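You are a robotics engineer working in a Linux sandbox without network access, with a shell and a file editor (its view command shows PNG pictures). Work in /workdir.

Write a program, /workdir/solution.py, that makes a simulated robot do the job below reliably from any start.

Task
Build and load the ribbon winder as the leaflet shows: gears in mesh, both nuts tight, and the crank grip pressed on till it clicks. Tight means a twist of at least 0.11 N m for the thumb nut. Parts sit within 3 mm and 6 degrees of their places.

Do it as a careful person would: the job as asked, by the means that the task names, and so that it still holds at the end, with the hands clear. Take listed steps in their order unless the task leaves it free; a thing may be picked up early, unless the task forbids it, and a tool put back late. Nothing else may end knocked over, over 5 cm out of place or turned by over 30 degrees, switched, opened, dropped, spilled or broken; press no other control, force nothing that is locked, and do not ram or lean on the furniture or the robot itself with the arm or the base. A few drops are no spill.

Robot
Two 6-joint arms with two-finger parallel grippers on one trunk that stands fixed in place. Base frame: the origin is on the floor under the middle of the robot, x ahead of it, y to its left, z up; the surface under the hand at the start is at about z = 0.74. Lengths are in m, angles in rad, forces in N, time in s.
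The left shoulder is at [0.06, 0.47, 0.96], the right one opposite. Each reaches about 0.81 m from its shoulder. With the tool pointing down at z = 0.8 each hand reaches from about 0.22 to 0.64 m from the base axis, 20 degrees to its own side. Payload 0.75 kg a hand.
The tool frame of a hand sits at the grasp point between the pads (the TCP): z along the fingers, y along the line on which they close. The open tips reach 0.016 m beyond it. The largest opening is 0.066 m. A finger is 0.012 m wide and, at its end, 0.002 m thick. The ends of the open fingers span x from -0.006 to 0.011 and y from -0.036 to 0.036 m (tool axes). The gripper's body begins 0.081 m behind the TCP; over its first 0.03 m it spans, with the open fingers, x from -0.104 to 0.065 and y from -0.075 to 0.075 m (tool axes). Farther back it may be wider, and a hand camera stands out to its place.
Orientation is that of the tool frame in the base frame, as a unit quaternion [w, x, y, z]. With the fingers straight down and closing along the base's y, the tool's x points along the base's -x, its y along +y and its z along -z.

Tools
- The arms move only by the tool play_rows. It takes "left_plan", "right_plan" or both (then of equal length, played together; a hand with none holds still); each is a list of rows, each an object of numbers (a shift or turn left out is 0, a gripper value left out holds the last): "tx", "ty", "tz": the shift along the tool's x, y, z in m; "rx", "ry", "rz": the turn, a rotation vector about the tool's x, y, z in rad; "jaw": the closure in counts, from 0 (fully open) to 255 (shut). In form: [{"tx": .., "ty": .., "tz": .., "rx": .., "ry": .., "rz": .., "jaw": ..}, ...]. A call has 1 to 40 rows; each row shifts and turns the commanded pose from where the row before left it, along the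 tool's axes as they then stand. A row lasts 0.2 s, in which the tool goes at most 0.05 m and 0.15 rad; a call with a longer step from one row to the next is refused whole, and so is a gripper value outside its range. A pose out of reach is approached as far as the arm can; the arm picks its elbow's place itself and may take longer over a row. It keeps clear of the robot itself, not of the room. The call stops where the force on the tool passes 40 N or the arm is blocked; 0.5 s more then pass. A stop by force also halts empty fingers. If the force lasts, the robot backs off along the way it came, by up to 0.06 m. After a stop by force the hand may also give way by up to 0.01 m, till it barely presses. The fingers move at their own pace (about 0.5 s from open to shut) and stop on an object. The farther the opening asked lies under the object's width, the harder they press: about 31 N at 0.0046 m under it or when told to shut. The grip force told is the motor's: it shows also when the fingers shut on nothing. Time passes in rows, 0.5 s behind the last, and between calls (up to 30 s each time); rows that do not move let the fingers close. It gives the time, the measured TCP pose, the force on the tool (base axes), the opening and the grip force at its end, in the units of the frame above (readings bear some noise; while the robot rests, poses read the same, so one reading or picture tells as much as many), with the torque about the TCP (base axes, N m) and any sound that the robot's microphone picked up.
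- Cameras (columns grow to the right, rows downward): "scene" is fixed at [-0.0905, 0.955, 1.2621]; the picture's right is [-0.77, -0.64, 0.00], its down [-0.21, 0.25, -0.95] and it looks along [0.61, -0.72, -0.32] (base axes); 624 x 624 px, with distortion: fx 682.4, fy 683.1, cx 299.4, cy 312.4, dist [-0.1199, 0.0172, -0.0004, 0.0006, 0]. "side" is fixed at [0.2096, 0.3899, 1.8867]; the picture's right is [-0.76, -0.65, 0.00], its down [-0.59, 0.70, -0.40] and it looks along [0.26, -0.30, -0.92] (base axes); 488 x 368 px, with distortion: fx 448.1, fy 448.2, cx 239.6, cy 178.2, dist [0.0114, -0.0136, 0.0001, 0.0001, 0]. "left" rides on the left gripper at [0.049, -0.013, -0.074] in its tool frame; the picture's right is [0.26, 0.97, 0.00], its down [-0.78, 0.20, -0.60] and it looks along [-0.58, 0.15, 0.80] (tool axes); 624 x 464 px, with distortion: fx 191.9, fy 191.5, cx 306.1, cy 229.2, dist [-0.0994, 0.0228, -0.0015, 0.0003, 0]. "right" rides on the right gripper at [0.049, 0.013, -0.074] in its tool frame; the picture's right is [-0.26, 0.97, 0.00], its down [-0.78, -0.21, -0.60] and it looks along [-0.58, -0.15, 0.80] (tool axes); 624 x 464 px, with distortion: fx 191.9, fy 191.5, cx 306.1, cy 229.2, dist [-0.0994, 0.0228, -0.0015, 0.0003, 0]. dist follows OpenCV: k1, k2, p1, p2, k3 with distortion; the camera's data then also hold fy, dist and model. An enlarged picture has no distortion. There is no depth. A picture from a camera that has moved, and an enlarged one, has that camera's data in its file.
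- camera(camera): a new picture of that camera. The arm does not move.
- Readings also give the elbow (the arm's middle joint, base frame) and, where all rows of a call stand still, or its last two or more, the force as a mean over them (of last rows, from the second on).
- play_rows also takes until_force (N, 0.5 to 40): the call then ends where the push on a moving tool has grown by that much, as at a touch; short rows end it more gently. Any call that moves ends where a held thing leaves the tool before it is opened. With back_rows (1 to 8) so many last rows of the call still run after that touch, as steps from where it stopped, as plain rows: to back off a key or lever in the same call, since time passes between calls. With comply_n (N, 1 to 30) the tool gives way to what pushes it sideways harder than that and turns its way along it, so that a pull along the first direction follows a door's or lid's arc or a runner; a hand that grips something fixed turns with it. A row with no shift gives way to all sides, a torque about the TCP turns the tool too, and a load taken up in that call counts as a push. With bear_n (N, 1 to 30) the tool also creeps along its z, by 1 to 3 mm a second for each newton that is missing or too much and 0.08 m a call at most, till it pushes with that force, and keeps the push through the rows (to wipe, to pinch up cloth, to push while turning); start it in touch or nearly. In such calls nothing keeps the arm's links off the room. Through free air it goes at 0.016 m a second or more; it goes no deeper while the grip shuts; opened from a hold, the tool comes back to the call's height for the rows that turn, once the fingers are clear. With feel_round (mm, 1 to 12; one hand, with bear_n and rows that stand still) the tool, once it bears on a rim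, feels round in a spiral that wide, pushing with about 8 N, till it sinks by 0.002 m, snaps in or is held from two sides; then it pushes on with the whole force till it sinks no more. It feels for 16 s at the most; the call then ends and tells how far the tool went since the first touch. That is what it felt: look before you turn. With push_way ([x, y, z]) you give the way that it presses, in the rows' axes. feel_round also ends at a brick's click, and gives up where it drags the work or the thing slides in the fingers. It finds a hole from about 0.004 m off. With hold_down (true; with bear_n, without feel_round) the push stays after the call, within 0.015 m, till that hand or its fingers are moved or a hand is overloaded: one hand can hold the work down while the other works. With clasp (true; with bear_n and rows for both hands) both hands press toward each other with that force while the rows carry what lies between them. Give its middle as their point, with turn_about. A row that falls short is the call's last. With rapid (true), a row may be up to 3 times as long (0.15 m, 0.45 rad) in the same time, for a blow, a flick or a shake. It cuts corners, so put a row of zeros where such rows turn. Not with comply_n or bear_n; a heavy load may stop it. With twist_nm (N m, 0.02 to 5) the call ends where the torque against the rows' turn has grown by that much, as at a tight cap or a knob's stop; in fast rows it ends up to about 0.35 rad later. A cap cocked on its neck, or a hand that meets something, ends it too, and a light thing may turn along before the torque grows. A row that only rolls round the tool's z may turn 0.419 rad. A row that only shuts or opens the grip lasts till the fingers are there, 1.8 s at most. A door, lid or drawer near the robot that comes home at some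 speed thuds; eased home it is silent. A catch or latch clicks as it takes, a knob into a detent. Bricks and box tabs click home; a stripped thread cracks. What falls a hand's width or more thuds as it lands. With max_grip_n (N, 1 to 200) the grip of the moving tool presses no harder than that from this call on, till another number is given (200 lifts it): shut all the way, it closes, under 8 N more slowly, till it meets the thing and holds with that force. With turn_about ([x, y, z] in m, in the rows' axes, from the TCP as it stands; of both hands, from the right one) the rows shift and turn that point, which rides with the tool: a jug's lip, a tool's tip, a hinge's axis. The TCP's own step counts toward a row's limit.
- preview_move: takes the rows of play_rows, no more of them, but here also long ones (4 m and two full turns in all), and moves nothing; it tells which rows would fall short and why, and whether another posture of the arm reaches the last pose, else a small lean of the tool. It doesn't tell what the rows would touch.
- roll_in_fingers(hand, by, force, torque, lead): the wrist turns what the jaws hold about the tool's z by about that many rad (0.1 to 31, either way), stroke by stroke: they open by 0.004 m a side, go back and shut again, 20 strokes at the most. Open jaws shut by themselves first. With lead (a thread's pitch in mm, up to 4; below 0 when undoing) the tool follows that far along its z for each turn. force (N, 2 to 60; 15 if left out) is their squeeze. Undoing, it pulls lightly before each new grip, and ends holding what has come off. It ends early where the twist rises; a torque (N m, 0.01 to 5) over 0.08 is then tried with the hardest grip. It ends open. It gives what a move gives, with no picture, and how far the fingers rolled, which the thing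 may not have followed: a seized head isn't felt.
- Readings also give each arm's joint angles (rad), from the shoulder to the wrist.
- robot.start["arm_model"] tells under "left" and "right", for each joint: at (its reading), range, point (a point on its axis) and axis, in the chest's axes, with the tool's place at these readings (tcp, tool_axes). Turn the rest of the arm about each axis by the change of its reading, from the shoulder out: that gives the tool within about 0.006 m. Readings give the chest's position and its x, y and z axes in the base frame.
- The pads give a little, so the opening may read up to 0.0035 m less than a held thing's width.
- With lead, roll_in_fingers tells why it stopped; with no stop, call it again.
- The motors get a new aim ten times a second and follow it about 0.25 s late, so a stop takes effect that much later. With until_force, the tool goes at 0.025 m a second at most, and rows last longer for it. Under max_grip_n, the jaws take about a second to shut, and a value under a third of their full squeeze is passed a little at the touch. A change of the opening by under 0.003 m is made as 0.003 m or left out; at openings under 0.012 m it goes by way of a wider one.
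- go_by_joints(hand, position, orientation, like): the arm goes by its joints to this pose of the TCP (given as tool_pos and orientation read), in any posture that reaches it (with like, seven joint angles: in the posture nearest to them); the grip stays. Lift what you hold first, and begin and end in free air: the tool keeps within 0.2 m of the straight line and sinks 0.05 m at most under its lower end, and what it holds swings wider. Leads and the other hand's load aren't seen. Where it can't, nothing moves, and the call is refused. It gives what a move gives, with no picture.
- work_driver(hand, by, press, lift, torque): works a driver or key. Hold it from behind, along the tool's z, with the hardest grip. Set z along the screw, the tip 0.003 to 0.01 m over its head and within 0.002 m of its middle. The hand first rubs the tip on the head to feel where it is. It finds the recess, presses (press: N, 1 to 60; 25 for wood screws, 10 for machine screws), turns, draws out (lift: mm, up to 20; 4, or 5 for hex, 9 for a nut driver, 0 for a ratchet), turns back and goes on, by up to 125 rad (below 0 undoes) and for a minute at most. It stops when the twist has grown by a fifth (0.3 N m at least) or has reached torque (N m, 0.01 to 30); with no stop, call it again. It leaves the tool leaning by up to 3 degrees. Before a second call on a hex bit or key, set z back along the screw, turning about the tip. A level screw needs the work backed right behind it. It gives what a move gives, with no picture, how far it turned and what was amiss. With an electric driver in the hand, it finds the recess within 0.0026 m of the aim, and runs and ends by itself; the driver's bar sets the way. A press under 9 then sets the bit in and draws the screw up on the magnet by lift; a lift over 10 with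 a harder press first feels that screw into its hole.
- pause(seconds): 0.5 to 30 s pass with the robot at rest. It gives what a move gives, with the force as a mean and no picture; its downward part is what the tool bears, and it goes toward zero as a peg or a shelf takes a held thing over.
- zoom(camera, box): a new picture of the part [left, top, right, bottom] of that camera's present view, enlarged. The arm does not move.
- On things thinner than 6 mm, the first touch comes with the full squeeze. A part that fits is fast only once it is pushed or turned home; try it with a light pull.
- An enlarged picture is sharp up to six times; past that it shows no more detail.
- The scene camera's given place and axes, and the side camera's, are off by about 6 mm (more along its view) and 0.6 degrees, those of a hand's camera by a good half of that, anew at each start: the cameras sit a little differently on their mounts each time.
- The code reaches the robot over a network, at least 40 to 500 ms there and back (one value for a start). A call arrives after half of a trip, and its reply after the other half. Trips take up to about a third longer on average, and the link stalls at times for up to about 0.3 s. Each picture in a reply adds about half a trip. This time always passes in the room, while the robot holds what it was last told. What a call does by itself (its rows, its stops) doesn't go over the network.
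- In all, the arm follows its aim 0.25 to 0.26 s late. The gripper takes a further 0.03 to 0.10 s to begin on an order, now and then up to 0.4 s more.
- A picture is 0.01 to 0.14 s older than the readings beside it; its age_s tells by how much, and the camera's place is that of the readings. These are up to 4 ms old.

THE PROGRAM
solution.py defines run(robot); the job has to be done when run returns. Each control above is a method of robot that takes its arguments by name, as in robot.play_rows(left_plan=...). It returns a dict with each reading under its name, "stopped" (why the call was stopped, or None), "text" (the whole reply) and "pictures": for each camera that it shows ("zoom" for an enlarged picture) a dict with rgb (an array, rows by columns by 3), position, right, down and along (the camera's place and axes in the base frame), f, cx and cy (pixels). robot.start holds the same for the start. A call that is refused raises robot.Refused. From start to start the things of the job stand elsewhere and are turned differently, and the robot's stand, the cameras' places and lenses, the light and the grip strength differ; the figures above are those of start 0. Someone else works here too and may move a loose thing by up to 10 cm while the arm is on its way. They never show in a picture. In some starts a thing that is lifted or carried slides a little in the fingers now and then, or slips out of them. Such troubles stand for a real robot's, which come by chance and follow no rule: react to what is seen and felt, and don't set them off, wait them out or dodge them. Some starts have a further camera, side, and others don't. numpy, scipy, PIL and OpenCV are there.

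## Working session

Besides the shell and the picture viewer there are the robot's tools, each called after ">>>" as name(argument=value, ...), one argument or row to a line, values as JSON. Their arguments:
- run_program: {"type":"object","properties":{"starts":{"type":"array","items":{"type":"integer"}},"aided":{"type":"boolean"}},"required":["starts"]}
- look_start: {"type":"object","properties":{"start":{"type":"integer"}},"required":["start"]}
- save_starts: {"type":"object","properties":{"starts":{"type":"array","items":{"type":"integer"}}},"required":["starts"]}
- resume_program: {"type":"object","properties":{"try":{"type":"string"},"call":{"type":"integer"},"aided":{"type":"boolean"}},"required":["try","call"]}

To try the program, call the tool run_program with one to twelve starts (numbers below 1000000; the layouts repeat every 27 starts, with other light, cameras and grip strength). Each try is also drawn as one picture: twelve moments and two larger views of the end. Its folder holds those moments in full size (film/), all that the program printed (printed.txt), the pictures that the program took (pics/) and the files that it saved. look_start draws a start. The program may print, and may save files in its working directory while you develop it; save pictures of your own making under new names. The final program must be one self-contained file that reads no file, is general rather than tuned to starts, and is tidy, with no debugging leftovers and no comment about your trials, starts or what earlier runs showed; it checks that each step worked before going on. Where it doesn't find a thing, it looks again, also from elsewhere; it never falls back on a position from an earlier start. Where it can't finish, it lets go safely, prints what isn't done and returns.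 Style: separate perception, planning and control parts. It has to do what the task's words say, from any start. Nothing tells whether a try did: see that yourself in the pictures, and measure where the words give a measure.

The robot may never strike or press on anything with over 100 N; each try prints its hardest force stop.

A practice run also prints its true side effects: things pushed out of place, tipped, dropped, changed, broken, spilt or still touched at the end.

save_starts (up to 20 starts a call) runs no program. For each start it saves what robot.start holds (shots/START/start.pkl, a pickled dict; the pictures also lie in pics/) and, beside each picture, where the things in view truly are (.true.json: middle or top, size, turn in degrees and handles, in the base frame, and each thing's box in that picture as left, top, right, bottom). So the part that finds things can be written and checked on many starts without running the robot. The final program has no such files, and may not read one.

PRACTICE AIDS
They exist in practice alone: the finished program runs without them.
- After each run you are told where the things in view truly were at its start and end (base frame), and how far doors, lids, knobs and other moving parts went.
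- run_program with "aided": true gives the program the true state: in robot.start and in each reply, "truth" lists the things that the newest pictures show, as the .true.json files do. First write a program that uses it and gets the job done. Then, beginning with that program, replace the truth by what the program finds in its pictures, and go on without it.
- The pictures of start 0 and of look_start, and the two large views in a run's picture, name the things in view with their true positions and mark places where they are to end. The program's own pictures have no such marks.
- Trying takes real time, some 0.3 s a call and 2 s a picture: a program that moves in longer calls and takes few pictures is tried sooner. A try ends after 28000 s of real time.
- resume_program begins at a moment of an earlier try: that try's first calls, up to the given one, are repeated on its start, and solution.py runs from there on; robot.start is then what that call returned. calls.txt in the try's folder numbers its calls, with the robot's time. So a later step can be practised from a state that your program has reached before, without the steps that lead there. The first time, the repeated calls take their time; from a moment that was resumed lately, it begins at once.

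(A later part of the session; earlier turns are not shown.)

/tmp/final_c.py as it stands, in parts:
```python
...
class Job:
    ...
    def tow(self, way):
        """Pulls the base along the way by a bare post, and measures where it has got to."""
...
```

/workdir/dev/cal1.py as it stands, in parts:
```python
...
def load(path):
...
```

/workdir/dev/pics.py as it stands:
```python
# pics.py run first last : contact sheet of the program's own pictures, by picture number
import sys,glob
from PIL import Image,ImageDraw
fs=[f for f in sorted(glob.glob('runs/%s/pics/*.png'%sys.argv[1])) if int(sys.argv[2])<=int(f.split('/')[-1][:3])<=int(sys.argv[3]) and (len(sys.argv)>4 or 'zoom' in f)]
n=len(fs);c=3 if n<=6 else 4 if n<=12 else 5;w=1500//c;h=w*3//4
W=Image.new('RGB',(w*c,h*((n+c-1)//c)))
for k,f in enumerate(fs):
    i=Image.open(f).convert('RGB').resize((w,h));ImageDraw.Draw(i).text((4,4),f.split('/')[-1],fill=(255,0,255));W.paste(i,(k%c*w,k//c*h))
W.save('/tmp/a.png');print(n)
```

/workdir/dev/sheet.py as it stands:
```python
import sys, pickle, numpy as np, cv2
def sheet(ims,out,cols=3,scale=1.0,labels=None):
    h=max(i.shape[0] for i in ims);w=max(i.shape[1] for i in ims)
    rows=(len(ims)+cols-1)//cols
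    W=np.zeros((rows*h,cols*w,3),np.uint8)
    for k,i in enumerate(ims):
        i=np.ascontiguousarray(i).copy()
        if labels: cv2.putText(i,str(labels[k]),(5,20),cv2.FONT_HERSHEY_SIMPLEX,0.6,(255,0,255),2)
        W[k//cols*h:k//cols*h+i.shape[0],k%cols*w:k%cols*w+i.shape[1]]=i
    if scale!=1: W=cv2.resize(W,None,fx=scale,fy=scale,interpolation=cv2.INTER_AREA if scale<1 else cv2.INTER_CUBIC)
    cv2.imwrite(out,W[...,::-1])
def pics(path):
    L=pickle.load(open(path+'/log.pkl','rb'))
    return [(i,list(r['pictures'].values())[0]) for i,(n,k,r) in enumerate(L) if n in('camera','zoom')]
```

View /workdir/runs/056_start218/film.png

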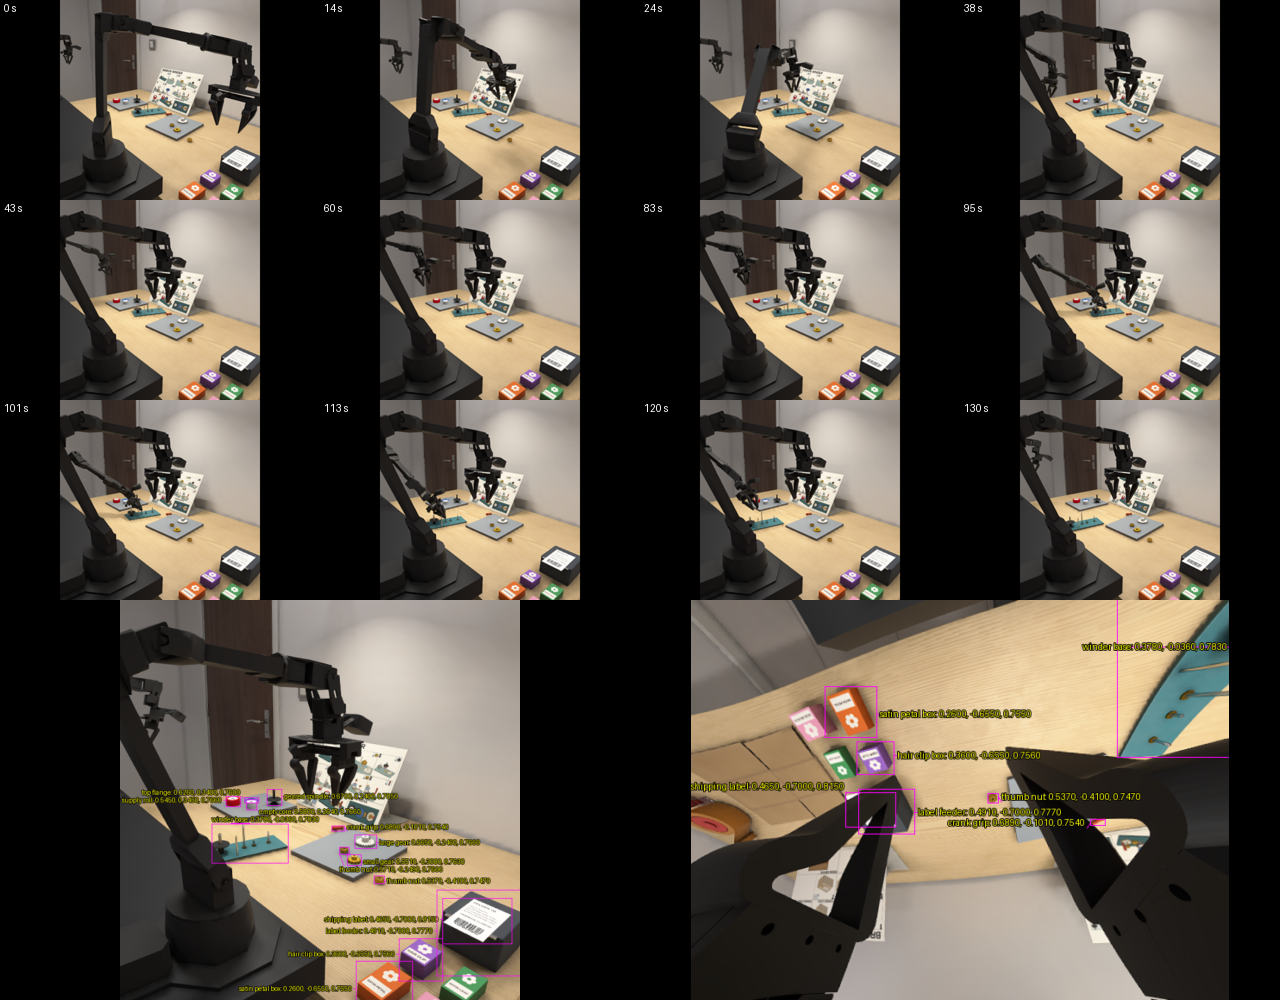

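>>> run_program(
  starts=[218,220,226,217],
  aided=true,
)

```text
start 218: the program ran to its end; ended at 1184 s after 607 calls; force stops 0; side effects: none; picture: runs/057_start218/film.png
truly, at the start (base frame, m): winder base middle [0.622, 0.029, 0.783], turned -21.0 degrees; large gear middle [0.665, -0.246, 0.766], turned 9.0 degrees; small gear middle [0.551, -0.308, 0.763], turned 156.0 degrees; geared spindle middle [0.67, 0.24, 0.785], turned -90.0 degrees; empty core middle [0.58, 0.264, 0.766], turned -107.0 degrees; top flange middle [0.626, 0.34, 0.76], turned -21.0 degrees; supply roll middle [0.545, 0.345, 0.766], turned -90.0 degrees; thumb nut middle [0.537, -0.41, 0.747], turned 39.0 degrees; thumb nut middle [0.571, -0.249, 0.76], turned -61.0 degrees; crank grip middle [0.689, -0.101, 0.754], turned 97.0 degrees; shipping label middle [0.465, -0.7, 0.815], turned -90.0 degrees; hair clip box middle [0.36, -0.655, 0.756], turned -90.0 degrees; satin petal box middle [0.26, -0.655, 0.755], turned -91.0 degrees; label feeder middle [0.491, -0.7, 0.777], turned -90.0 degrees; brown carton left wall middle [0.37, -0.89, 0.748], turned to 2.0 degrees (shut 90.0, open 0.0); brown carton left bottom flap middle [0.285, -0.89, 0.748], turned to 0.0 degrees (shut 90.0, open 0.0)
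truly, at the end (base frame, m): winder base middle [0.359, -0.041, 0.783], turned -12.0 degrees; large gear middle [0.429, -0.056, 0.765], turned 57.0 degrees; small gear middle [0.382, -0.046, 0.762], turned 155.0 degrees; geared spindle middle [0.352, -0.039, 0.784], turned -146.0 degrees; empty core middle [0.353, -0.039, 0.79], turned -147.0 degrees; top flange middle [0.352, -0.038, 0.809], turned -51.0 degrees; supply roll middle [0.283, -0.023, 0.79], turned -128.0 degrees; thumb nut middle [0.429, -0.056, 0.784], turned -133.0 degrees; thumb nut middle [0.352, -0.039, 0.823], turned 122.0 degrees; crank grip middle [0.441, -0.038, 0.788], turned 3.0 degrees; satin petal box middle [0.26, -0.655, 0.755], turned -91.0 degrees; hair clip box middle [0.36, -0.655, 0.756], turned -90.0 degrees; shipping label middle [0.465, -0.7, 0.815], turned -90.0 degrees; label feeder middle [0.491, -0.7, 0.777], turned -90.0 degrees; spool board middle [0.605, 0.29, 0.747], turned -90.0 degrees
truly, parts that move: brown carton left wall turns from 90 (shut) to 0 (open) degrees: 2 at the start, 2 to 2 on the way, 2 at the end; brown carton left bottom flap turns from 90 (shut) to 0 (open) degrees: 0 at the start, 0 to 0 on the way, 0 at the end
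crank grip, attempt 1: the crank grip cannot be brought to its post
The winder is built and loaded.

start 220: the program ran to its end; ended at 1222 s after 625 calls; force stops 0; side effects: none; picture: runs/057_start220/film.png
truly, at the start (base frame, m): winder base middle [0.527, 0.068, 0.783], turned 170.0 degrees; large gear middle [0.611, -0.187, 0.766], turned -90.0 degrees; small gear middle [0.556, -0.274, 0.763], turned 94.0 degrees; geared spindle middle [0.568, 0.232, 0.785], turned 149.0 degrees; empty core middle [0.495, 0.24, 0.766], turned -90.0 degrees; top flange middle [0.62, 0.345, 0.76], turned -90.0 degrees; supply roll middle [0.54, 0.338, 0.766], turned 12.0 degrees; thumb nut middle [0.554, -0.12, 0.76], turned -55.0 degrees; thumb nut middle [0.492, -0.192, 0.76], turned 151.0 degrees; crank grip middle [0.637, -0.075, 0.747], turned 152.0 degrees; shipping label middle [0.415, -0.7, 0.815], turned -90.0 degrees; label feeder middle [0.441, -0.7, 0.777], turned -90.0 degrees; hair clip box middle [0.31, -0.655, 0.756], turned -90.0 degrees; satin petal box middle [0.21, -0.655, 0.755], turned -91.0 degrees; brown carton left wall middle [0.32, -0.89, 0.748], turned to 2.0 degrees (shut 90.0, open 0.0); brown carton left top flap middle [0.405, -0.89, 0.748], turned to 0.0 degrees (shut 90.0, open 0.0)
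truly, at the end (base frame, m): winder base middle [0.385, -0.048, 0.783], turned -174.0 degrees; large gear middle [0.313, -0.055, 0.765], turned -106.0 degrees; small gear middle [0.361, -0.05, 0.762], turned 123.0 degrees; geared spindle middle [0.392, -0.048, 0.784], turned 123.0 degrees; empty core middle [0.392, -0.048, 0.79], turned -110.0 degrees; top flange middle [0.392, -0.047, 0.809], turned -130.0 degrees; supply roll middle [0.463, -0.041, 0.79], turned 18.0 degrees; thumb nut middle [0.313, -0.055, 0.784], turned 127.0 degrees; thumb nut middle [0.392, -0.047, 0.823], turned -35.0 degrees; crank grip middle [0.308, -0.075, 0.788], turned 13.0 degrees; hair clip box middle [0.31, -0.655, 0.756], turned -90.0 degrees; shipping label middle [0.415, -0.7, 0.815], turned -90.0 degrees; satin petal box middle [0.21, -0.655, 0.755], turned -91.0 degrees; label feeder middle [0.441, -0.7, 0.777], turned -90.0 degrees; spool board middle [0.555, 0.29, 0.747], turned -90.0 degrees; gear board middle [0.55, -0.232, 0.747], turned -90.0 degrees
truly, parts that move: brown carton left wall turns from 90 (shut) to 0 (open) degrees: 2 at the start, 2 to 2 on the way, 2 at the end; brown carton left top flap turns from 90 (shut) to 0 (open) degrees: 0 at the start, 0 to 0 on the way, 0 at the end
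The winder is built and loaded.

start 226: the program ran to its end; ended at 1125 s after 515 calls; force stops 0; side effects: none; picture: runs/057_start226/film.png
truly, at the start (base frame, m): winder base middle [0.546, 0.014, 0.783], turned 108.0 degrees; large gear middle [0.582, -0.212, 0.766], turned 95.0 degrees; small gear middle [0.62, -0.31, 0.763], turned -90.0 degrees; geared spindle middle [0.612, 0.234, 0.785], turned -98.0 degrees; empty core middle [0.531, 0.241, 0.766], turned 65.0 degrees; top flange middle [0.591, 0.341, 0.76], turned 50.0 degrees; supply roll middle [0.502, 0.355, 0.766], turned -98.0 degrees; thumb nut middle [0.467, -0.374, 0.75], turned -133.0 degrees; thumb nut middle [0.53, -0.287, 0.76], turned 176.0 degrees; crank grip middle [0.702, -0.385, 0.747], turned 121.0 degrees; spool board middle [0.554, 0.292, 0.747], turned -98.0 degrees
truly, at the end (base frame, m): winder base middle [0.294, -0.047, 0.783], turned 128.0 degrees; large gear middle [0.25, 0.009, 0.765], turned 147.0 degrees; small gear middle [0.28, -0.028, 0.762], turned -5.0 degrees; geared spindle middle [0.298, -0.053, 0.784], turned -126.0 degrees; empty core middle [0.298, -0.053, 0.79], turned 41.0 degrees; top flange middle [0.298, -0.053, 0.809], turned 13.0 degrees; supply roll middle [0.342, -0.109, 0.79], turned -114.0 degrees; thumb nut middle [0.25, 0.009, 0.784], turned 11.0 degrees; thumb nut middle [0.298, -0.053, 0.823], turned 10.0 degrees; crank grip middle [0.232, 0.021, 0.788], turned -111.0 degrees; hair clip box middle [0.31, -0.655, 0.756], turned -90.0 degrees; shipping label middle [0.415, -0.7, 0.815], turned -90.0 degrees; satin petal box middle [0.21, -0.655, 0.755], turned -91.0 degrees; label feeder middle [0.441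, -0.7, 0.777], turned -90.0 degrees; spool board middle [0.554, 0.292, 0.747], turned -98.0 degrees; gear board middle [0.555, -0.25, 0.747], turned -90.0 degrees
The winder is built and loaded.

start 217: the program ran to its end; ended at 990 s after 531 calls; force stops 0; side effects: none; picture: runs/057_start217/film.png
truly, at the start (base frame, m): winder base middle [0.545, 0.011, 0.783], turned -114.0 degrees; large gear middle [0.615, -0.205, 0.766], turned -90.0 degrees; small gear middle [0.62, -0.31, 0.763], turned -90.0 degrees; geared spindle middle [0.62, 0.248, 0.785], turned -88.0 degrees; empty core middle [0.532, 0.243, 0.766], turned -96.0 degrees; top flange middle [0.616, 0.353, 0.76], turned -88.0 degrees; supply roll middle [0.537, 0.33, 0.766], turned -104.0 degrees; thumb nut middle [0.44, -0.257, 0.76], turned -3.0 degrees; thumb nut middle [0.532, -0.26, 0.76], turned -123.0 degrees; crank grip middle [0.385, -0.268, 0.747], turned -176.0 degrees; gear board middle [0.555, -0.25, 0.747], turned -90.0 degrees
truly, at the end (base frame, m): winder base middle [0.373, -0.019, 0.783], turned -123.0 degrees; large gear middle [0.335, -0.079, 0.765], turned -78.0 degrees; small gear middle [0.361, -0.039, 0.762], turned -48.0 degrees; geared spindle middle [0.377, -0.014, 0.784], turned -117.0 degrees; empty core middle [0.377, -0.013, 0.79], turned -117.0 degrees; top flange middle [0.377, -0.014, 0.809], turned -139.0 degrees; supply roll middle [0.415, 0.047, 0.79], turned 157.0 degrees; thumb nut middle [0.335, -0.08, 0.784], turned 177.0 degrees; thumb nut middle [0.377, -0.013, 0.823], turned 59.0 degrees; crank grip middle [0.339, -0.1, 0.788], turned -98.0 degrees; hair clip box middle [0.31, -0.655, 0.756], turned -90.0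 degrees; shipping label middle [0.415, -0.7, 0.815], turned -90.0 degrees; satin petal box middle [0.21, -0.655, 0.755], turned -91.0 degrees; label feeder middle [0.441, -0.7, 0.777], turned -90.0 degrees; spool board middle [0.553, 0.296, 0.747], turned -88.0 degrees; gear board middle [0.555, -0.25, 0.747], turned -90.0 degrees
The winder is built and loaded.
```

```bash
cd /workdir; cat dev/probe.py; cat src/10_arm.py; cat dev/logger.py; cat runs/056_start218/pics/042_left.json
```

```text
import numpy as np, pickle
from PIL import Image
def run(robot):
    r=robot.pause(seconds=.5);T={}
    print({k:r[k] for k in('right_tool_pos','right_orientation','right_finger_gap','right_wrist_force')})
    out=[]
    for cam in ('right','scene','side'):
        try: q=robot.camera(camera=cam)
        except robot.Refused: continue
        for t in q['truth']:
            if t['name'] in NAMES: T[t['name'],tuple(t['centre'])]=t
        ts=[t for t in q['truth'] if t['name']==NAMES[0]]
        if ts:
            b=ts[0].get('box') or ts[0].get('boxes');b=b[cam] if isinstance(b,dict) else b
            h,w=q['pictures'][cam]['rgb'].shape[:2]
            if b is None: print(ts[0]);continue
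            cx,cy=(b[0]+b[2])/2,(b[1]+b[3])/2;s=max(w/10,(b[3]-b[1])*1.3)
            z=robot.zoom(camera=cam,box=[int(max(0,cx-s)),int(max(0,cy-s*h/w)),int(min(w,cx+s)),int(min(h,cy+s*h/w))])
            Image.fromarray(z['pictures']['zoom']['rgb']).save('z_%s.png'%cam)
    for t in T.values(): print({k:v for k,v in t.items() if k in('name','centre','yaw','tilt')})
NAMES=('crank grip','large gear','winder base')

# ======================================================================================
# Model of an arm and its gripper
# ======================================================================================

UPPER_ARM = np.array([0.06, 0.0, 0.3])
FOREARM = 0.3
HAND = 0.1997
JOINT_AXES = (2, 1, 1, 2, 1, 2)
USED_RANGE = np.array([[-2.82, 2.82], [-1.62, 1.2], [0.38, 2.92], [-2.82, 2.82], [0.15, 2.02], [-2.82, 2.82]])
FULL_GAP = 0.066
FULL_SQUEEZE = 200
TIP = 0.016
PINCH = np.array([0.0036, 0.0, TIP])


class ArmModel:
    """Kinematics of one arm, with the joint offsets and the camera mount found by calibration."""

    def __init__(self, side, start):
        self.side = side
        self.signs = np.array([-1, 1, 1, -1, 1, -1]) if side == "left" else np.ones(6)
        self.shoulder = np.add(start["chest position"], start["arm_model"][side]["point"][1])
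        picture = start["pictures"][side]
        axes = Rotation.from_matrix(np.transpose([picture[key] for key in ("right", "down", "along")]))
        self.given_mount = inv(self.read_pose(start)) @ frame(axes.as_matrix(), picture["position"])
        self.errors = np.zeros(12)
        self.tint = np.zeros(2)

    @property
    def offsets(self):
        return self.errors[:6]

    @property
    def mount(self):
        return twisted(self.given_mount, self.errors[6:])

    def links(self, q):
        steps = (frame(rz(q[0]), self.shoulder), frame(ry(q[1])), frame(ry(q[2]), UPPER_ARM),
                 frame(rz(q[3]), FOREARM * UP), frame(ry(q[4])), frame(rz(q[5]), HAND * UP))
        return list(itertools.accumulate(steps, np.matmul))

    def forward(self, q):
        return self.links(q)[-1]

    def screws(self, q, point):
        """The twist about the point that each joint gives, as the columns of a matrix."""
        return np.array([np.r_[link[:3, axis], np.cross(link[:3, axis], point - link[:3, 3])]
                         for link, axis in zip(self.links(q), JOINT_AXES)]).T

    def inverse(self, pose):
        """The joint angles, elbow up, that give the pose; None if it is out of reach."""
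        wrist = pose[:3, 3] - HAND * pose[:3, 2] - self.shoulder
        upper, crook = norm(UPPER_ARM), np.arctan2(UPPER_ARM[0], UPPER_ARM[2])
        cosine = (wrist @ wrist - upper ** 2 - FOREARM ** 2) / (2 * upper * FOREARM)
        if abs(cosine) > 1:
            return None
        bend = np.arccos(cosine)
        waist = bearing(wrist)
        shoulder = (np.arctan2(norm(wrist[:2]), wrist[2]) - crook
                    - np.arctan2(FOREARM * np.sin(bend), upper + FOREARM * cosine))
        rest = (rz(waist) @ ry(shoulder + bend + crook)).T @ pose[:3, :3]
        return np.array([waist, shoulder, bend + crook, bearing(rest[:, 2]), lean_of(rest),
                         np.arctan2(rest[2, 1], -rest[2, 0])])

    def read_pose(self, reply):
        w, x, y, z = reply[self.side + "_orientation"]
        return frame(Rotation.from_quat([x, y, z, w]).as_matrix(), reply[self.side + "_tool_pos"])

    def read_joints(self, reply):
        return np.array(reply[self.side + "_joint angles"])[[0, 1, 3, 4, 5, 6]] * self.signs

    def true_pose(self, reply):
        """Where the tool really is when the motors read as in the reply."""
        q = self.read_joints(reply)
        return self.forward(q + self.offsets) @ inv(self.forward(q)) @ self.read_pose(reply)


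def finger_ridges(back, gap, sign):
    """The four corners of a finger's section, so far behind its tip, in the tool frame."""
    low, high = -1.28 * MM - 0.358 * back, 8.58 * MM + 0.199 * back
    inner, outer = gap / 2 - 0.07 * MM + 0.1 * back, gap / 2 + 1.82 * MM + 0.443 * back
    return np.array([[x, sign * y, TIP - back] for x, y in
                     ((low, inner), (high, inner), (high, outer), (low, outer))])


class Hull:
    """A convex body between two four-cornered sections."""

    def __init__(self, front, back):
        self.corners = np.vstack([front, back])
        faces = [front, back] + [np.array([front[i - 1], front[i], back[i]]) for i in range(4)]
        normals = unit(np.array([np.cross(face[1] - face[0], face[2] - face[0]) for face in faces]))
        anchors = np.array([face[0] for face in faces])
        self.normals = normals * np.sign(np.sum(normals * (anchors - self.corners.mean(0)), 1))[:, None]
        self.levels = np.sum(self.normals * anchors, 1)

    @classmethod
    def box(cls, xs, ys, zs):
        ring = ((xs[0], ys[0]), (xs[1], ys[0]), (xs[1], ys[1]), (xs[0], ys[1]))
        return cls(*(np.array([[x, y, z] for x, y in ring]) for z in zs))

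    def skin(self, step):
        """Points all over the body's faces."""
        def spread(start, end):
            return np.linspace(start, end, int(np.max(norm(end - start)) / step) + 2).reshape(-1, 3)
        front, back = self.corners[:4], self.corners[4:]
        faces = [(front[i - 1], front[i], back[i - 1], back[i]) for i in range(4)] + [(*front[:2], *front[:1:-1])]
        return np.vstack([spread(*np.split(spread(np.array([a, c]), np.array([b, d])).reshape(-1, 2, 3), 2, 1))
                          for a, b, c, d in faces])

    def entry(self, eye, rays, margin):
        """How far each ray goes till it meets the body; infinite if it misses."""
        rate = rays @ self.normals.T
        with np.errstate(divide="ignore", invalid="ignore"):
            reach = (self.levels + margin - self.normals @ eye) / rate
        near, far = np.where(rate < 0, reach, 0).max(-1), np.where(rate >= 0, reach, np.inf).min(-1)
        return np.where(near < far, near, np.inf)


def finger_hulls(gap):
    hulls = []
    for sign in (1, -1):
        hulls.append(Hull(finger_ridges(0, gap, sign), finger_ridges(0.06, gap, sign)))
        knuckle = [finger_ridges(back, gap, sign) for back in (0.045, 0.097)]
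        knuckle[0][1:3, 0] += 0.002
        knuckle[1][1:3, 0] += 0.006
        hulls.append(Hull(*knuckle))
    return hulls


BODY_HULLS = [Hull.box((-0.107, 0.068), (-0.078, 0.078), (-0.14, -0.078)),
              Hull.box((0.03, 0.068), (-0.032, 0.032), (-0.09, -0.068))]


import pickle
LOG=[]
class Logger:
    def __init__(s,robot):
        s._r=robot;s.start=robot.start;s.Refused=robot.Refused;LOG.append(('start',{},robot.start));s.n=0
    def __getattr__(s,n):
        def f(**k):
            r=getattr(s._r,n)(**k);LOG.append((n,k,r));s.n+=1;return r
        return f
def _f(a):
    if isinstance(a,np.ndarray) and a.shape==(4,4): return '<%.1f %.1f %.1f y%.0f l%.1f>'%(*(a[:3,3]/MM),yaw_of(a)/DEG,lean_of(a)/DEG)
    if isinstance(a,np.ndarray) and a.shape==(6,): return '(%.1f %.1f %.1f|%.1f %.1f %.1f)'%(*(a[:3]/DEG),*(a[3:]/MM))
    if isinstance(a,np.ndarray) and a.shape==(3,): return '[%.1f %.1f %.1f]'%tuple(a/MM if abs(a).max()<.2 else a)
    if isinstance(a,float): return '%.4g'%a
    return str(a)
NOTES=[];N0=[0]
def ncalls(): return N0[0]+sum(l[0] not in('note','start') for l in LOG)
def note(*a):
    a=a if isinstance(a[0],str) else ('-',*a)
    LOG.append(('note',a,None));NOTES.append('%d %s'%(ncalls(),' '.join(map(_f,a))))
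def dump():
    pickle.dump(LOG,open('log.pkl','wb'));open('notes.txt','w').write('\n'.join(NOTES)+'\n')
def save_state(job,name,extra=None):
    n=ncalls();sc=job.scene;note('state',name)
    pickle.dump(dict(arms={h:(a.model.errors,a.model.tint,a.model.given_mount,a.model.shoulder,a.lens,a.command,a.lag,a.doubt) for h,a in job.arms.items()},boards=sc.boards,base=sc.base,parts=[(p.pose,p.mounted) for p in sc.parts],start=job.start0,n=n,extra=extra,reply=job.link.reply),open('state_%s.pkl'%name,'wb'))
def load_state(robot,path,n=None):
    S=pickle.load(open(path,'rb'));now=robot.start;robot.start=S['start'];job=Job(robot);job.link.reply=now if 'time_s' in now else S.get('reply') or job.link.call('pause',seconds=.5);job.extra=S.get('extra');job.start0=S['start'];LOG[0]=('start',{},S['start']);LOG.append(('pause',{},job.link.reply));N0[0]=S.get('n',n)-1;note('n0',N0[0]);NOTES.pop()
    for h,a in job.arms.items(): a.model.errors,a.model.tint,a.model.given_mount,a.model.shoulder,a.lens,a.command,a.lag,a.doubt=S['arms'][h]
    job.scene=Scene(S['boards'],S['base'])
    for p,(T,m) in zip(job.scene.parts,S['parts']): p.pose,p.mounted=T,m
    note('cal',{h:(a.model.errors,a.model.tint) for h,a in job.arms.items()},S['boards']+[S['base']]);NOTES.pop()
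    return job
def begin(robot):
    job=Job(robot);job.start0=robot.start;job.survey()
    note('cal',{h:(a.model.errors,a.model.tint) for h,a in job.arms.items()},job.scene.boards+[job.scene.base]);NOTES.pop();save_state(job,'survey');return job

def truth(job,name):
    return [(*t['centre'],t.get('yaw'),t.get('tilt')) for t in job.link.reply.get('truth',[]) if t['name']==name]
def guarded(f):
    def run(robot):
        try: f(Logger(robot))
        except Exception:
            import traceback;print(traceback.format_exc()[-900:])
        finally: dump()
    return run
def extra_text(r): return [l for l in r['text'].split('\n') if not l.startswith(('left_','right_','chest','time_s')) and 'joints allow' not in l]
{"position": [0.5481, 0.0881, 0.8602], "right": [0.4099, 0.8872, -0.2118], "down": [0.2747, 0.1013, 0.9562], "along": [0.8697, -0.4501, -0.2022], "f": 191.9, "cx": 306.1, "cy": 229.2, "fy": 191.5, "dist": [-0.0994, 0.0228, -0.0015, 0.0003, 0], "model": "radial", "age_s": 0.025}
```

```bash
cd /workdir && cat > solution.py <<'E'
def run(robot):
    r=robot.start
    print(r['text'][:1800])
    for k in range(2):
        r=robot.play_rows(left_plan=[{'tz':-0.002}])
        print([l for l in r['text'].split('\n') if not l.startswith(('right_','chest'))])
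    print(robot.start.get('arm_model'))
E
```

```text
(no output)
```

>>> resume_program(
  try="056_start218",
  call=55,
)

```text
start 218: the program ran to its end; ended at 121 s after 2 calls; force stops 0; side effects: none; picture: runs/058_start218/film.png
truly, at the start (base frame, m): winder base middle [0.622, 0.029, 0.783], turned -21.0 degrees; large gear middle [0.665, -0.246, 0.766], turned 9.0 degrees; small gear middle [0.551, -0.308, 0.763], turned 156.0 degrees; geared spindle middle [0.67, 0.24, 0.785], turned -90.0 degrees; empty core middle [0.58, 0.264, 0.766], turned -107.0 degrees; top flange middle [0.626, 0.34, 0.76], turned -21.0 degrees; supply roll middle [0.545, 0.345, 0.766], turned -90.0 degrees; thumb nut middle [0.537, -0.41, 0.747], turned 39.0 degrees; thumb nut middle [0.571, -0.249, 0.76], turned -61.0 degrees; crank grip middle [0.689, -0.101, 0.754], turned 97.0 degrees; shipping label middle [0.465, -0.7, 0.815], turned -90.0 degrees; hair clip box middle [0.36, -0.655, 0.756], turned -90.0 degrees; satin petal box middle [0.26, -0.655, 0.755], turned -91.0 degrees; label feeder middle [0.491, -0.7, 0.777], turned -90.0 degrees; brown carton left wall middle [0.37, -0.89, 0.748], turned to 2.0 degrees (shut 90.0, open 0.0); brown carton left bottom flap middle [0.285, -0.89, 0.748], turned to 0.0 degrees (shut 90.0, open 0.0)
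truly, at the end (base frame, m): winder base middle [0.378, -0.036, 0.783], turned -9.0 degrees; large gear middle [0.665, -0.246, 0.766], turned 9.0 degrees; small gear middle [0.551, -0.308, 0.763], turned 156.0 degrees; geared spindle middle [0.67, 0.24, 0.785], turned -90.0 degrees; empty core middle [0.58, 0.264, 0.766], turned -107.0 degrees; top flange middle [0.626, 0.34, 0.76], turned -21.0 degrees; supply roll middle [0.545, 0.345, 0.766], turned -90.0 degrees; thumb nut middle [0.537, -0.41, 0.747], turned 39.0 degrees; thumb nut middle [0.571, -0.249, 0.76], turned -61.0 degrees; crank grip middle [0.689, -0.101, 0.754], turned 97.0 degrees; satin petal box middle [0.26, -0.655, 0.755], turned -91.0 degrees; hair clip box middle [0.36, -0.655, 0.756], turned -90.0 degrees; shipping label middle [0.465, -0.7, 0.815], turned -90.0 degrees; gear board middle [0.604, -0.242, 0.747], turned -85.0 degrees; label feeder middle [0.491, -0.7, 0.777], turned -90.0 degrees; spool board middle [0.605, 0.29, 0.747], turned -90.0 degrees
truly, parts that move: brown carton left wall turns from 90 (shut) to 0 (open) degrees: 2 at the start, 2 to 2 on the way, 2 at the end; brown carton left bottom flap turns from 90 (shut) to 0 (open) degrees: 0 at the start, 0 to 0 on the way, 0 at the end
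[5.76, -0.349]
chest position: [-0.0001, 0.0001, 0.9598]
chest axes: [[1.0, 0.0, 0.0], [0.0, 1.0, 0.0], [0.0, 0.0, 1.0]]
['time_s: 120.6', 'left_tool_pos: [0.3534, -0.0319, 0.8755]', 'left_orientation: [0.277, 0.448, 0.819, -0.228]', 'left_wrist_force: [1.9, -0.8, -1.8]', 'left_ft_torque: [-0.1, -0.11, 0.05]', 'left_finger_gap: 0.0414', 'left_gripper_force: 0.0', 'left_joint angles: [0.998, 0.518, 0.0, 1.644, -2.669, -0.284, 2.73]', 'left_elbow: [0.1691, 0.3021, 1.191]', "left joints allow a turn about the tool's z of: [5.76, -0.349]"]
['time_s: 121.4', 'left_tool_pos: [0.3534, -0.0316, 0.8756]', 'left_orientation: [0.278, 0.448, 0.819, -0.228]', 'left_wrist_force: [2.6, -3.5, -1.4]', 'left_ft_torque: [-0.1, -0.08, 0.06]', 'left_finger_gap: 0.0414', 'left_gripper_force: 0.1', 'left_joint angles: [0.998, 0.518, 0.0, 1.644, -2.67, -0.284, 2.73]', 'left_elbow: [0.1691, 0.3021, 1.191]', "left joints allow a turn about the tool's z of: [5.76, -0.349]"]
{'left': {'at': [-0.78069, 0.03787, 0.0, 1.53345, -0.00209, 1.6057, -0.77911], 'range': [[-3.05433, 3.05433], [-1.81514, 1.22173], [0.0, 0.0], [0.03491, 3.10669], [-3.05433, 3.05433], [-1.8326, 2.19911], [-3.05433, 3.05433]], 'point': [[0.06, 0.47, -0.048], [0.06, 0.47, 0.0], [0.06, 0.47, 0.0], [0.1103, 0.5199, 0.2975], [0.2524, 0.6606, 0.2974], [0.3235, 0.731, 0.2974], [0.3207, 0.7286, 0.1927]], 'axis': [[0.0, 0.0, -1.0], [-0.7038, 0.7104, 0.0], [0.0, 0.0, 0.0], [-0.7038, 0.7104, 0.0], [-0.7104, -0.7038, 0.0006], [-0.7038, 0.7104, 0.0021], [0.0267, 0.0234, 0.9994]], 'slides': [False, False, False, False, False, False, False], 'tcp': [0.3182, 0.7263, 0.0977], 'tool_axes': [[-0.9997, -0.0021, 0.0259], [-0.0027, 0.9997, -0.0233], [-0.0259, -0.0234, -0.9994]]}, 'right': {'at': [-0.71524, 0.05323, 0.0, 1.71566, -0.0014, 1.40778, -0.71436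], 'range': [[-3.05433, 3.05433], [-1.81514, 1.22173], [0.0, 0.0], [0.03491, 3.10669], [-3.05433, 3.05433], [-1.8326, 2.19911], [-3.05433, 3.05433]], 'point': [[0.06, -0.47, -0.0481], [0.06, -0.47, 0.0], [0.06, -0.47, 0.0], [0.1169, -0.5195, 0.2964], [0.265, -0.6481, 0.257], [0.339, -0.7124, 0.2374], [0.3361, -0.7101, 0.1327]], 'axis': [[0.0, 0.0, 1.0], [0.6558, 0.7549, 0.0], [0.0, 0.0, 0.0], [0.6558, 0.7549, 0.0], [0.7401, -0.643, -0.1968], [0.6556, 0.7551, -0.0014], [-0.0274, 0.0219, -0.9994]], 'slides': [False, False, False, False, False, False, False], 'tcp': [0.3336, -0.708, 0.0377], 'tool_axes': [[-0.9996, 0.0012, 0.0266], [0.0017, 0.9998, 0.0219], [-0.0266, 0.0219, -0.9994]]}}
```

>>> resume_program(
  try="056_start218",
  call=57,
)

```text
start 218: the program ran to its end; ended at 126 s after 2 calls; force stops 0; side effects: none; picture: runs/059_start218/film.png
truly, at the start (base frame, m): winder base middle [0.622, 0.029, 0.783], turned -21.0 degrees; large gear middle [0.665, -0.246, 0.766], turned 9.0 degrees; small gear middle [0.551, -0.308, 0.763], turned 156.0 degrees; geared spindle middle [0.67, 0.24, 0.785], turned -90.0 degrees; empty core middle [0.58, 0.264, 0.766], turned -107.0 degrees; top flange middle [0.626, 0.34, 0.76], turned -21.0 degrees; supply roll middle [0.545, 0.345, 0.766], turned -90.0 degrees; thumb nut middle [0.537, -0.41, 0.747], turned 39.0 degrees; thumb nut middle [0.571, -0.249, 0.76], turned -61.0 degrees; crank grip middle [0.689, -0.101, 0.754], turned 97.0 degrees; shipping label middle [0.465, -0.7, 0.815], turned -90.0 degrees; hair clip box middle [0.36, -0.655, 0.756], turned -90.0 degrees; satin petal box middle [0.26, -0.655, 0.755], turned -91.0 degrees; label feeder middle [0.491, -0.7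, 0.777], turned -90.0 degrees; brown carton left wall middle [0.37, -0.89, 0.748], turned to 2.0 degrees (shut 90.0, open 0.0); brown carton left bottom flap middle [0.285, -0.89, 0.748], turned to 0.0 degrees (shut 90.0, open 0.0)
truly, at the end (base frame, m): winder base middle [0.378, -0.036, 0.783], turned -9.0 degrees; large gear middle [0.665, -0.246, 0.766], turned 9.0 degrees; small gear middle [0.551, -0.308, 0.763], turned 156.0 degrees; geared spindle middle [0.67, 0.24, 0.785], turned -90.0 degrees; empty core middle [0.58, 0.264, 0.766], turned -107.0 degrees; top flange middle [0.626, 0.34, 0.76], turned -21.0 degrees; supply roll middle [0.545, 0.345, 0.766], turned -90.0 degrees; thumb nut middle [0.537, -0.41, 0.747], turned 39.0 degrees; thumb nut middle [0.571, -0.249, 0.76], turned -61.0 degrees; crank grip middle [0.689, -0.101, 0.754], turned 97.0 degrees; satin petal box middle [0.26, -0.655, 0.755], turned -91.0 degrees; hair clip box middle [0.36, -0.655, 0.756], turned -90.0 degrees; shipping label middle [0.465, -0.7, 0.815], turned -90.0 degrees; spool board middle [0.605, 0.29, 0.747], turned -90.0 degrees; label feeder middle [0.491, -0.7, 0.777], turned -90.0 degrees
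truly, parts that move: brown carton left wall turns from 90 (shut) to 0 (open) degrees: 2 at the start, 2 to 2 on the way, 2 at the end; brown carton left bottom flap turns from 90 (shut) to 0 (open) degrees: 0 at the start, 0 to 0 on the way, 0 at the end
z of: [6.109, 0.0]
chest position: [-0.0001, 0.0001, 0.9598]
chest axes: [[1.0, 0.0, 0.0], [0.0, 1.0, 0.0], [0.0, 0.0, 1.0]]
['time_s: 125.0', 'left_tool_pos: [0.3436, 0.363, 0.993]', 'left_orientation: [0.009, 0.141, 0.986, -0.084]', 'left_wrist_force: [3.1, -1.9, -1.5]', 'left_ft_torque: [-0.08, -0.15, 0.0]', 'left_finger_gap: 0.0414', 'left_gripper_force: 0.1', 'left_joint angles: [0.253, -0.183, 0.0, 2.009, -2.971, -1.283, 3.063]', 'left_elbow: [0.0639, 0.4691, 1.2661]', "left joints allow a turn about the tool's z of: [6.109, 0.0]"]
['time_s: 125.7', 'left_tool_pos: [0.3421, 0.3655, 0.994]', 'left_orientation: [0.006, 0.141, 0.986, -0.083]', 'left_wrist_force: [0.7, -1.1, -3.4]', 'left_ft_torque: [0.01, -0.13, 0.05]', 'left_finger_gap: 0.0414', 'left_gripper_force: 0.0', 'left_joint angles: [0.246, -0.187, 0.0, 2.009, -2.971, -1.295, 3.058]', 'left_elbow: [0.063, 0.4691, 1.266]', "left joints allow a turn about the tool's z of: [6.109, 0.0]"]
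{'left': {'at': [-0.78069, 0.03787, 0.0, 1.53345, -0.00209, 1.6057, -0.77911], 'range': [[-3.05433, 3.05433], [-1.81514, 1.22173], [0.0, 0.0], [0.03491, 3.10669], [-3.05433, 3.05433], [-1.8326, 2.19911], [-3.05433, 3.05433]], 'point': [[0.06, 0.47, -0.048], [0.06, 0.47, 0.0], [0.06, 0.47, 0.0], [0.1103, 0.5199, 0.2975], [0.2524, 0.6606, 0.2974], [0.3235, 0.731, 0.2974], [0.3207, 0.7286, 0.1927]], 'axis': [[0.0, 0.0, -1.0], [-0.7038, 0.7104, 0.0], [0.0, 0.0, 0.0], [-0.7038, 0.7104, 0.0], [-0.7104, -0.7038, 0.0006], [-0.7038, 0.7104, 0.0021], [0.0267, 0.0234, 0.9994]], 'slides': [False, False, False, False, False, False, False], 'tcp': [0.3182, 0.7263, 0.0977], 'tool_axes': [[-0.9997, -0.0021, 0.0259], [-0.0027, 0.9997, -0.0233], [-0.0259, -0.0234, -0.9994]]}, 'right': {'at': [-0.71524, 0.05323, 0.0, 1.71566, -0.0014, 1.40778, -0.71436], 'range': [[-3.05433, 3.05433], [-1.81514, 1.22173], [0.0, 0.0], [0.03491, 3.10669], [-3.05433, 3.05433], [-1.8326, 2.19911], [-3.05433, 3.05433]], 'point': [[0.06, -0.47, -0.0481], [0.06, -0.47, 0.0], [0.06, -0.47, 0.0], [0.1169, -0.5195, 0.2964], [0.265, -0.6481, 0.257], [0.339, -0.7124, 0.2374], [0.3361, -0.7101, 0.1327]], 'axis': [[0.0, 0.0, 1.0], [0.6558, 0.7549, 0.0], [0.0, 0.0, 0.0], [0.6558, 0.7549, 0.0], [0.7401, -0.643, -0.1968], [0.6556, 0.7551, -0.0014], [-0.0274, 0.0219, -0.9994]], 'slides': [False, False, False, False, False, False, False], 'tcp': [0.3336, -0.708, 0.0377], 'tool_axes': [[-0.9996, 0.0012, 0.0266], [0.0017, 0.9998, 0.0219], [-0.0266, 0.0219, -0.9994]]}}
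```

```bash
cd /workdir && cat > dev/t14.py <<'E'
from load import *
# wrist bend during each tow, and the least bend in each run
for path in sorted(glob.glob('runs/04[124568]_*')+glob.glob('runs/05[27]_*')):
    try: L=pickle.load(open(path+'/log.pkl','rb'))
    except Exception: continue
    out=[];least=(9,0);n=0;tow=[]
    for name,k,r in L:
        if name=='note':
            if k[0]=='gap' and k[1]<.008 and k[1]>.003: tow=[None]
            continue
        n+=name!='start'
        if 'left_joint angles' not in r: continue
        for h in('left','right'):
            least=min(least,(round(r[h+'_joint angles'][5],2),n))
        if tow and name=='play_rows':
            h='left' if 'left_plan' in k else 'right'
            if 'jaw' in k[h+'_plan'][0]: out.append('%s %.2f>%.2f'%(h[0],tow[1],tow[-1]) if len(tow)>1 else '');tow=[]
            else: tow.append(r[h+'_joint angles'][5])
    print(path[5:],least,out)
E
python dev/t14.py; ls runs/056_start220/pics | grep png | tail -45 | tr '\n' ' '; ls runs/056_start226/pics | grep png | head -34 | tr '\n' ' '; python dev/pics.py 056_start226 42 70 all; cp /tmp/a.png /tmp/b.png
```

```text
041_start12 (0.32, 54) ['r 0.76>0.32']
041_start13 (0.32, 45) ['r 0.57>0.32']
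041_start14 (0.08, 53) ['l 0.46>0.26']
041_start15 (0.32, 50) ['r 0.68>0.33']
042_start1 (0.1, 50) ['r 0.46>0.10']
042_start17 (0.18, 46) ['r 0.50>0.18']
042_start18 (0.41, 47) ['l 0.68>0.41']
042_start19 (0.41, 50) ['r 0.64>0.41']
044_start12 (0.39, 49) ['r 0.61>0.39', 'r 1.09>0.86']
044_start19 (0.41, 50) ['r 0.65>0.42']
045_start110 (0.2, 50) ['l 0.54>0.21', 'r 1.03>0.89']
045_start112 (0.44, 459) ['l 0.92>0.92']
045_start114 (0.25, 49) ['l 0.57>0.34']
045_start115 (0.12, 58) ['r 0.48>0.13']
045_start118 (0.13, 49) ['l 0.48>0.23']
045_start120 (0.53, 45) ['r 0.61>0.53', 'r 0.80>0.74', 'r 0.86>0.59']
046_start121 (0.32, 48) ['r 0.56>0.32']
046_start123 (0.48, 174) ['r 0.68>0.55', 'r 0.84>0.62']
046_start142 (0.14, 51) ['r 0.50>0.14']
048_start26 (0.47, 80) ['l 0.64>0.53']
052_start29 (0.16, 54) ['l 0.54>0.16', 'r 1.06>1.01']
052_start31 (0.44, 445) ['l 0.77>0.75']
052_start37 (0.14, 48) ['l 0.50>0.24']
052_start43 (0.2, 551) ['l 0.60>0.40']
052_start47 (0.2, 47) ['l 0.52>0.28']
052_start49 (0.21, 51) ['l 0.55>0.41']
052_start52 (0.48, 49) ['l 0.63>0.49']
052_start53 (0.48, 85) ['l 0.62>0.53']
057_start217 (0.1, 53) ['r 0.45>0.10']
057_start218 (0.13, 57) ['l 0.53>0.13']
057_start220 (0.47, 477) ['l 0.94>0.89']
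057_start226 (0.12, 48) ['l 0.48>0.23']
280_right.png 283_right.png 285_right.png 287_right.png 291_zoom.png 294_left.png 296_left.png 298_left.png 300_left.png 302_left.png 304_left.png 306_left.png 311_zoom.png 313_right.png 315_right.png 317_right.png 319_right.png 321_right.png 324_right.png 326_right.png 330_zoom.png 332_left.png 334_left.png 336_left.png 339_left.png 341_left.png 343_left.png 345_left.png 349_zoom.png 351_right.png 353_right.png 356_right.png 358_right.png 360_right.png 362_right.png 364_right.png 369_zoom.png 385_right.png 389_zoom.png 402_right.png 406_zoom.png 421_right.png 425_zoom.png 439_right.png 443_zoom.png 000_left.png 000_right.png 000_scene.png 000_side.png 004_zoom.png 006_right.png 009_right.png 011_right.png 015_right.png 017_right.png 020_right.png 024_zoom.png 026_left.png 029_left.png 031_left.png 035_left.png 037_left.png 040_left.png 044_left.png 076_right.png 079_right.png 081_right.png 083_right.png 086_right.png 089_right.png 091_right.png 094_right.png 096_right.png 098_right.png 101_right.png 103_right.png 106_right.png 108_right.png 110_right.png 1
```

View /tmp/b.png

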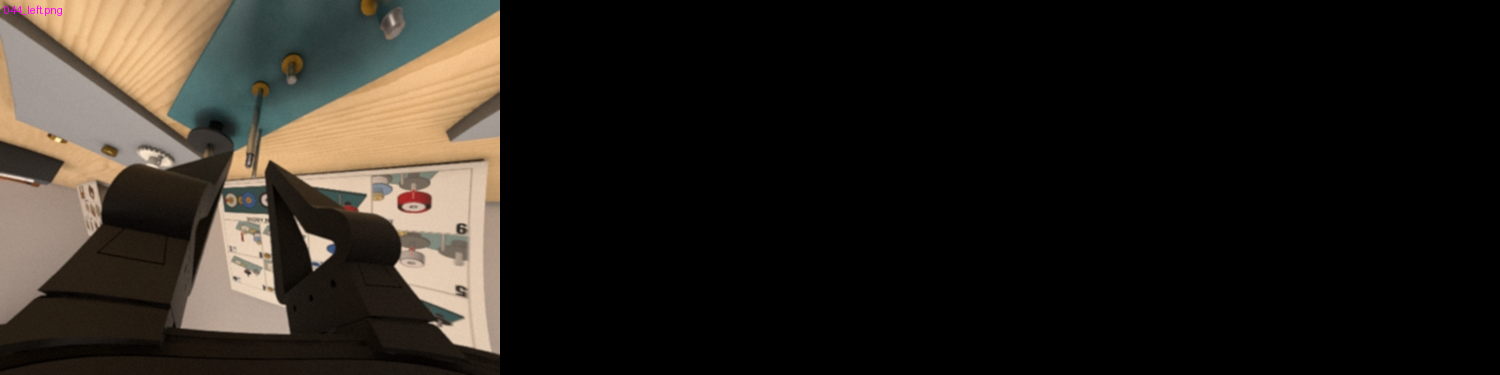

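```bash
cd /workdir && python dev/pics.py 056_start226 76 92 all; cp /tmp/a.png /tmp/b.png; ls runs/056_start220/pics | grep zoom.png | tr '\n' ' '; python dev/pics.py 056_start220 160 450
```

```text
7
004_zoom.png 023_zoom.png 071_zoom.png 085_zoom.png 088_zoom.png 102_zoom.png 106_zoom.png 118_zoom.png 122_zoom.png 142_zoom.png 147_zoom.png 163_zoom.png 166_zoom.png 185_zoom.png 188_zoom.png 210_zoom.png 230_zoom.png 244_zoom.png 247_zoom.png 261_zoom.png 271_zoom.png 291_zoom.png 311_zoom.png 330_zoom.png 349_zoom.png 369_zoom.png 389_zoom.png 406_zoom.png 425_zoom.png 443_zoom.png 19
```

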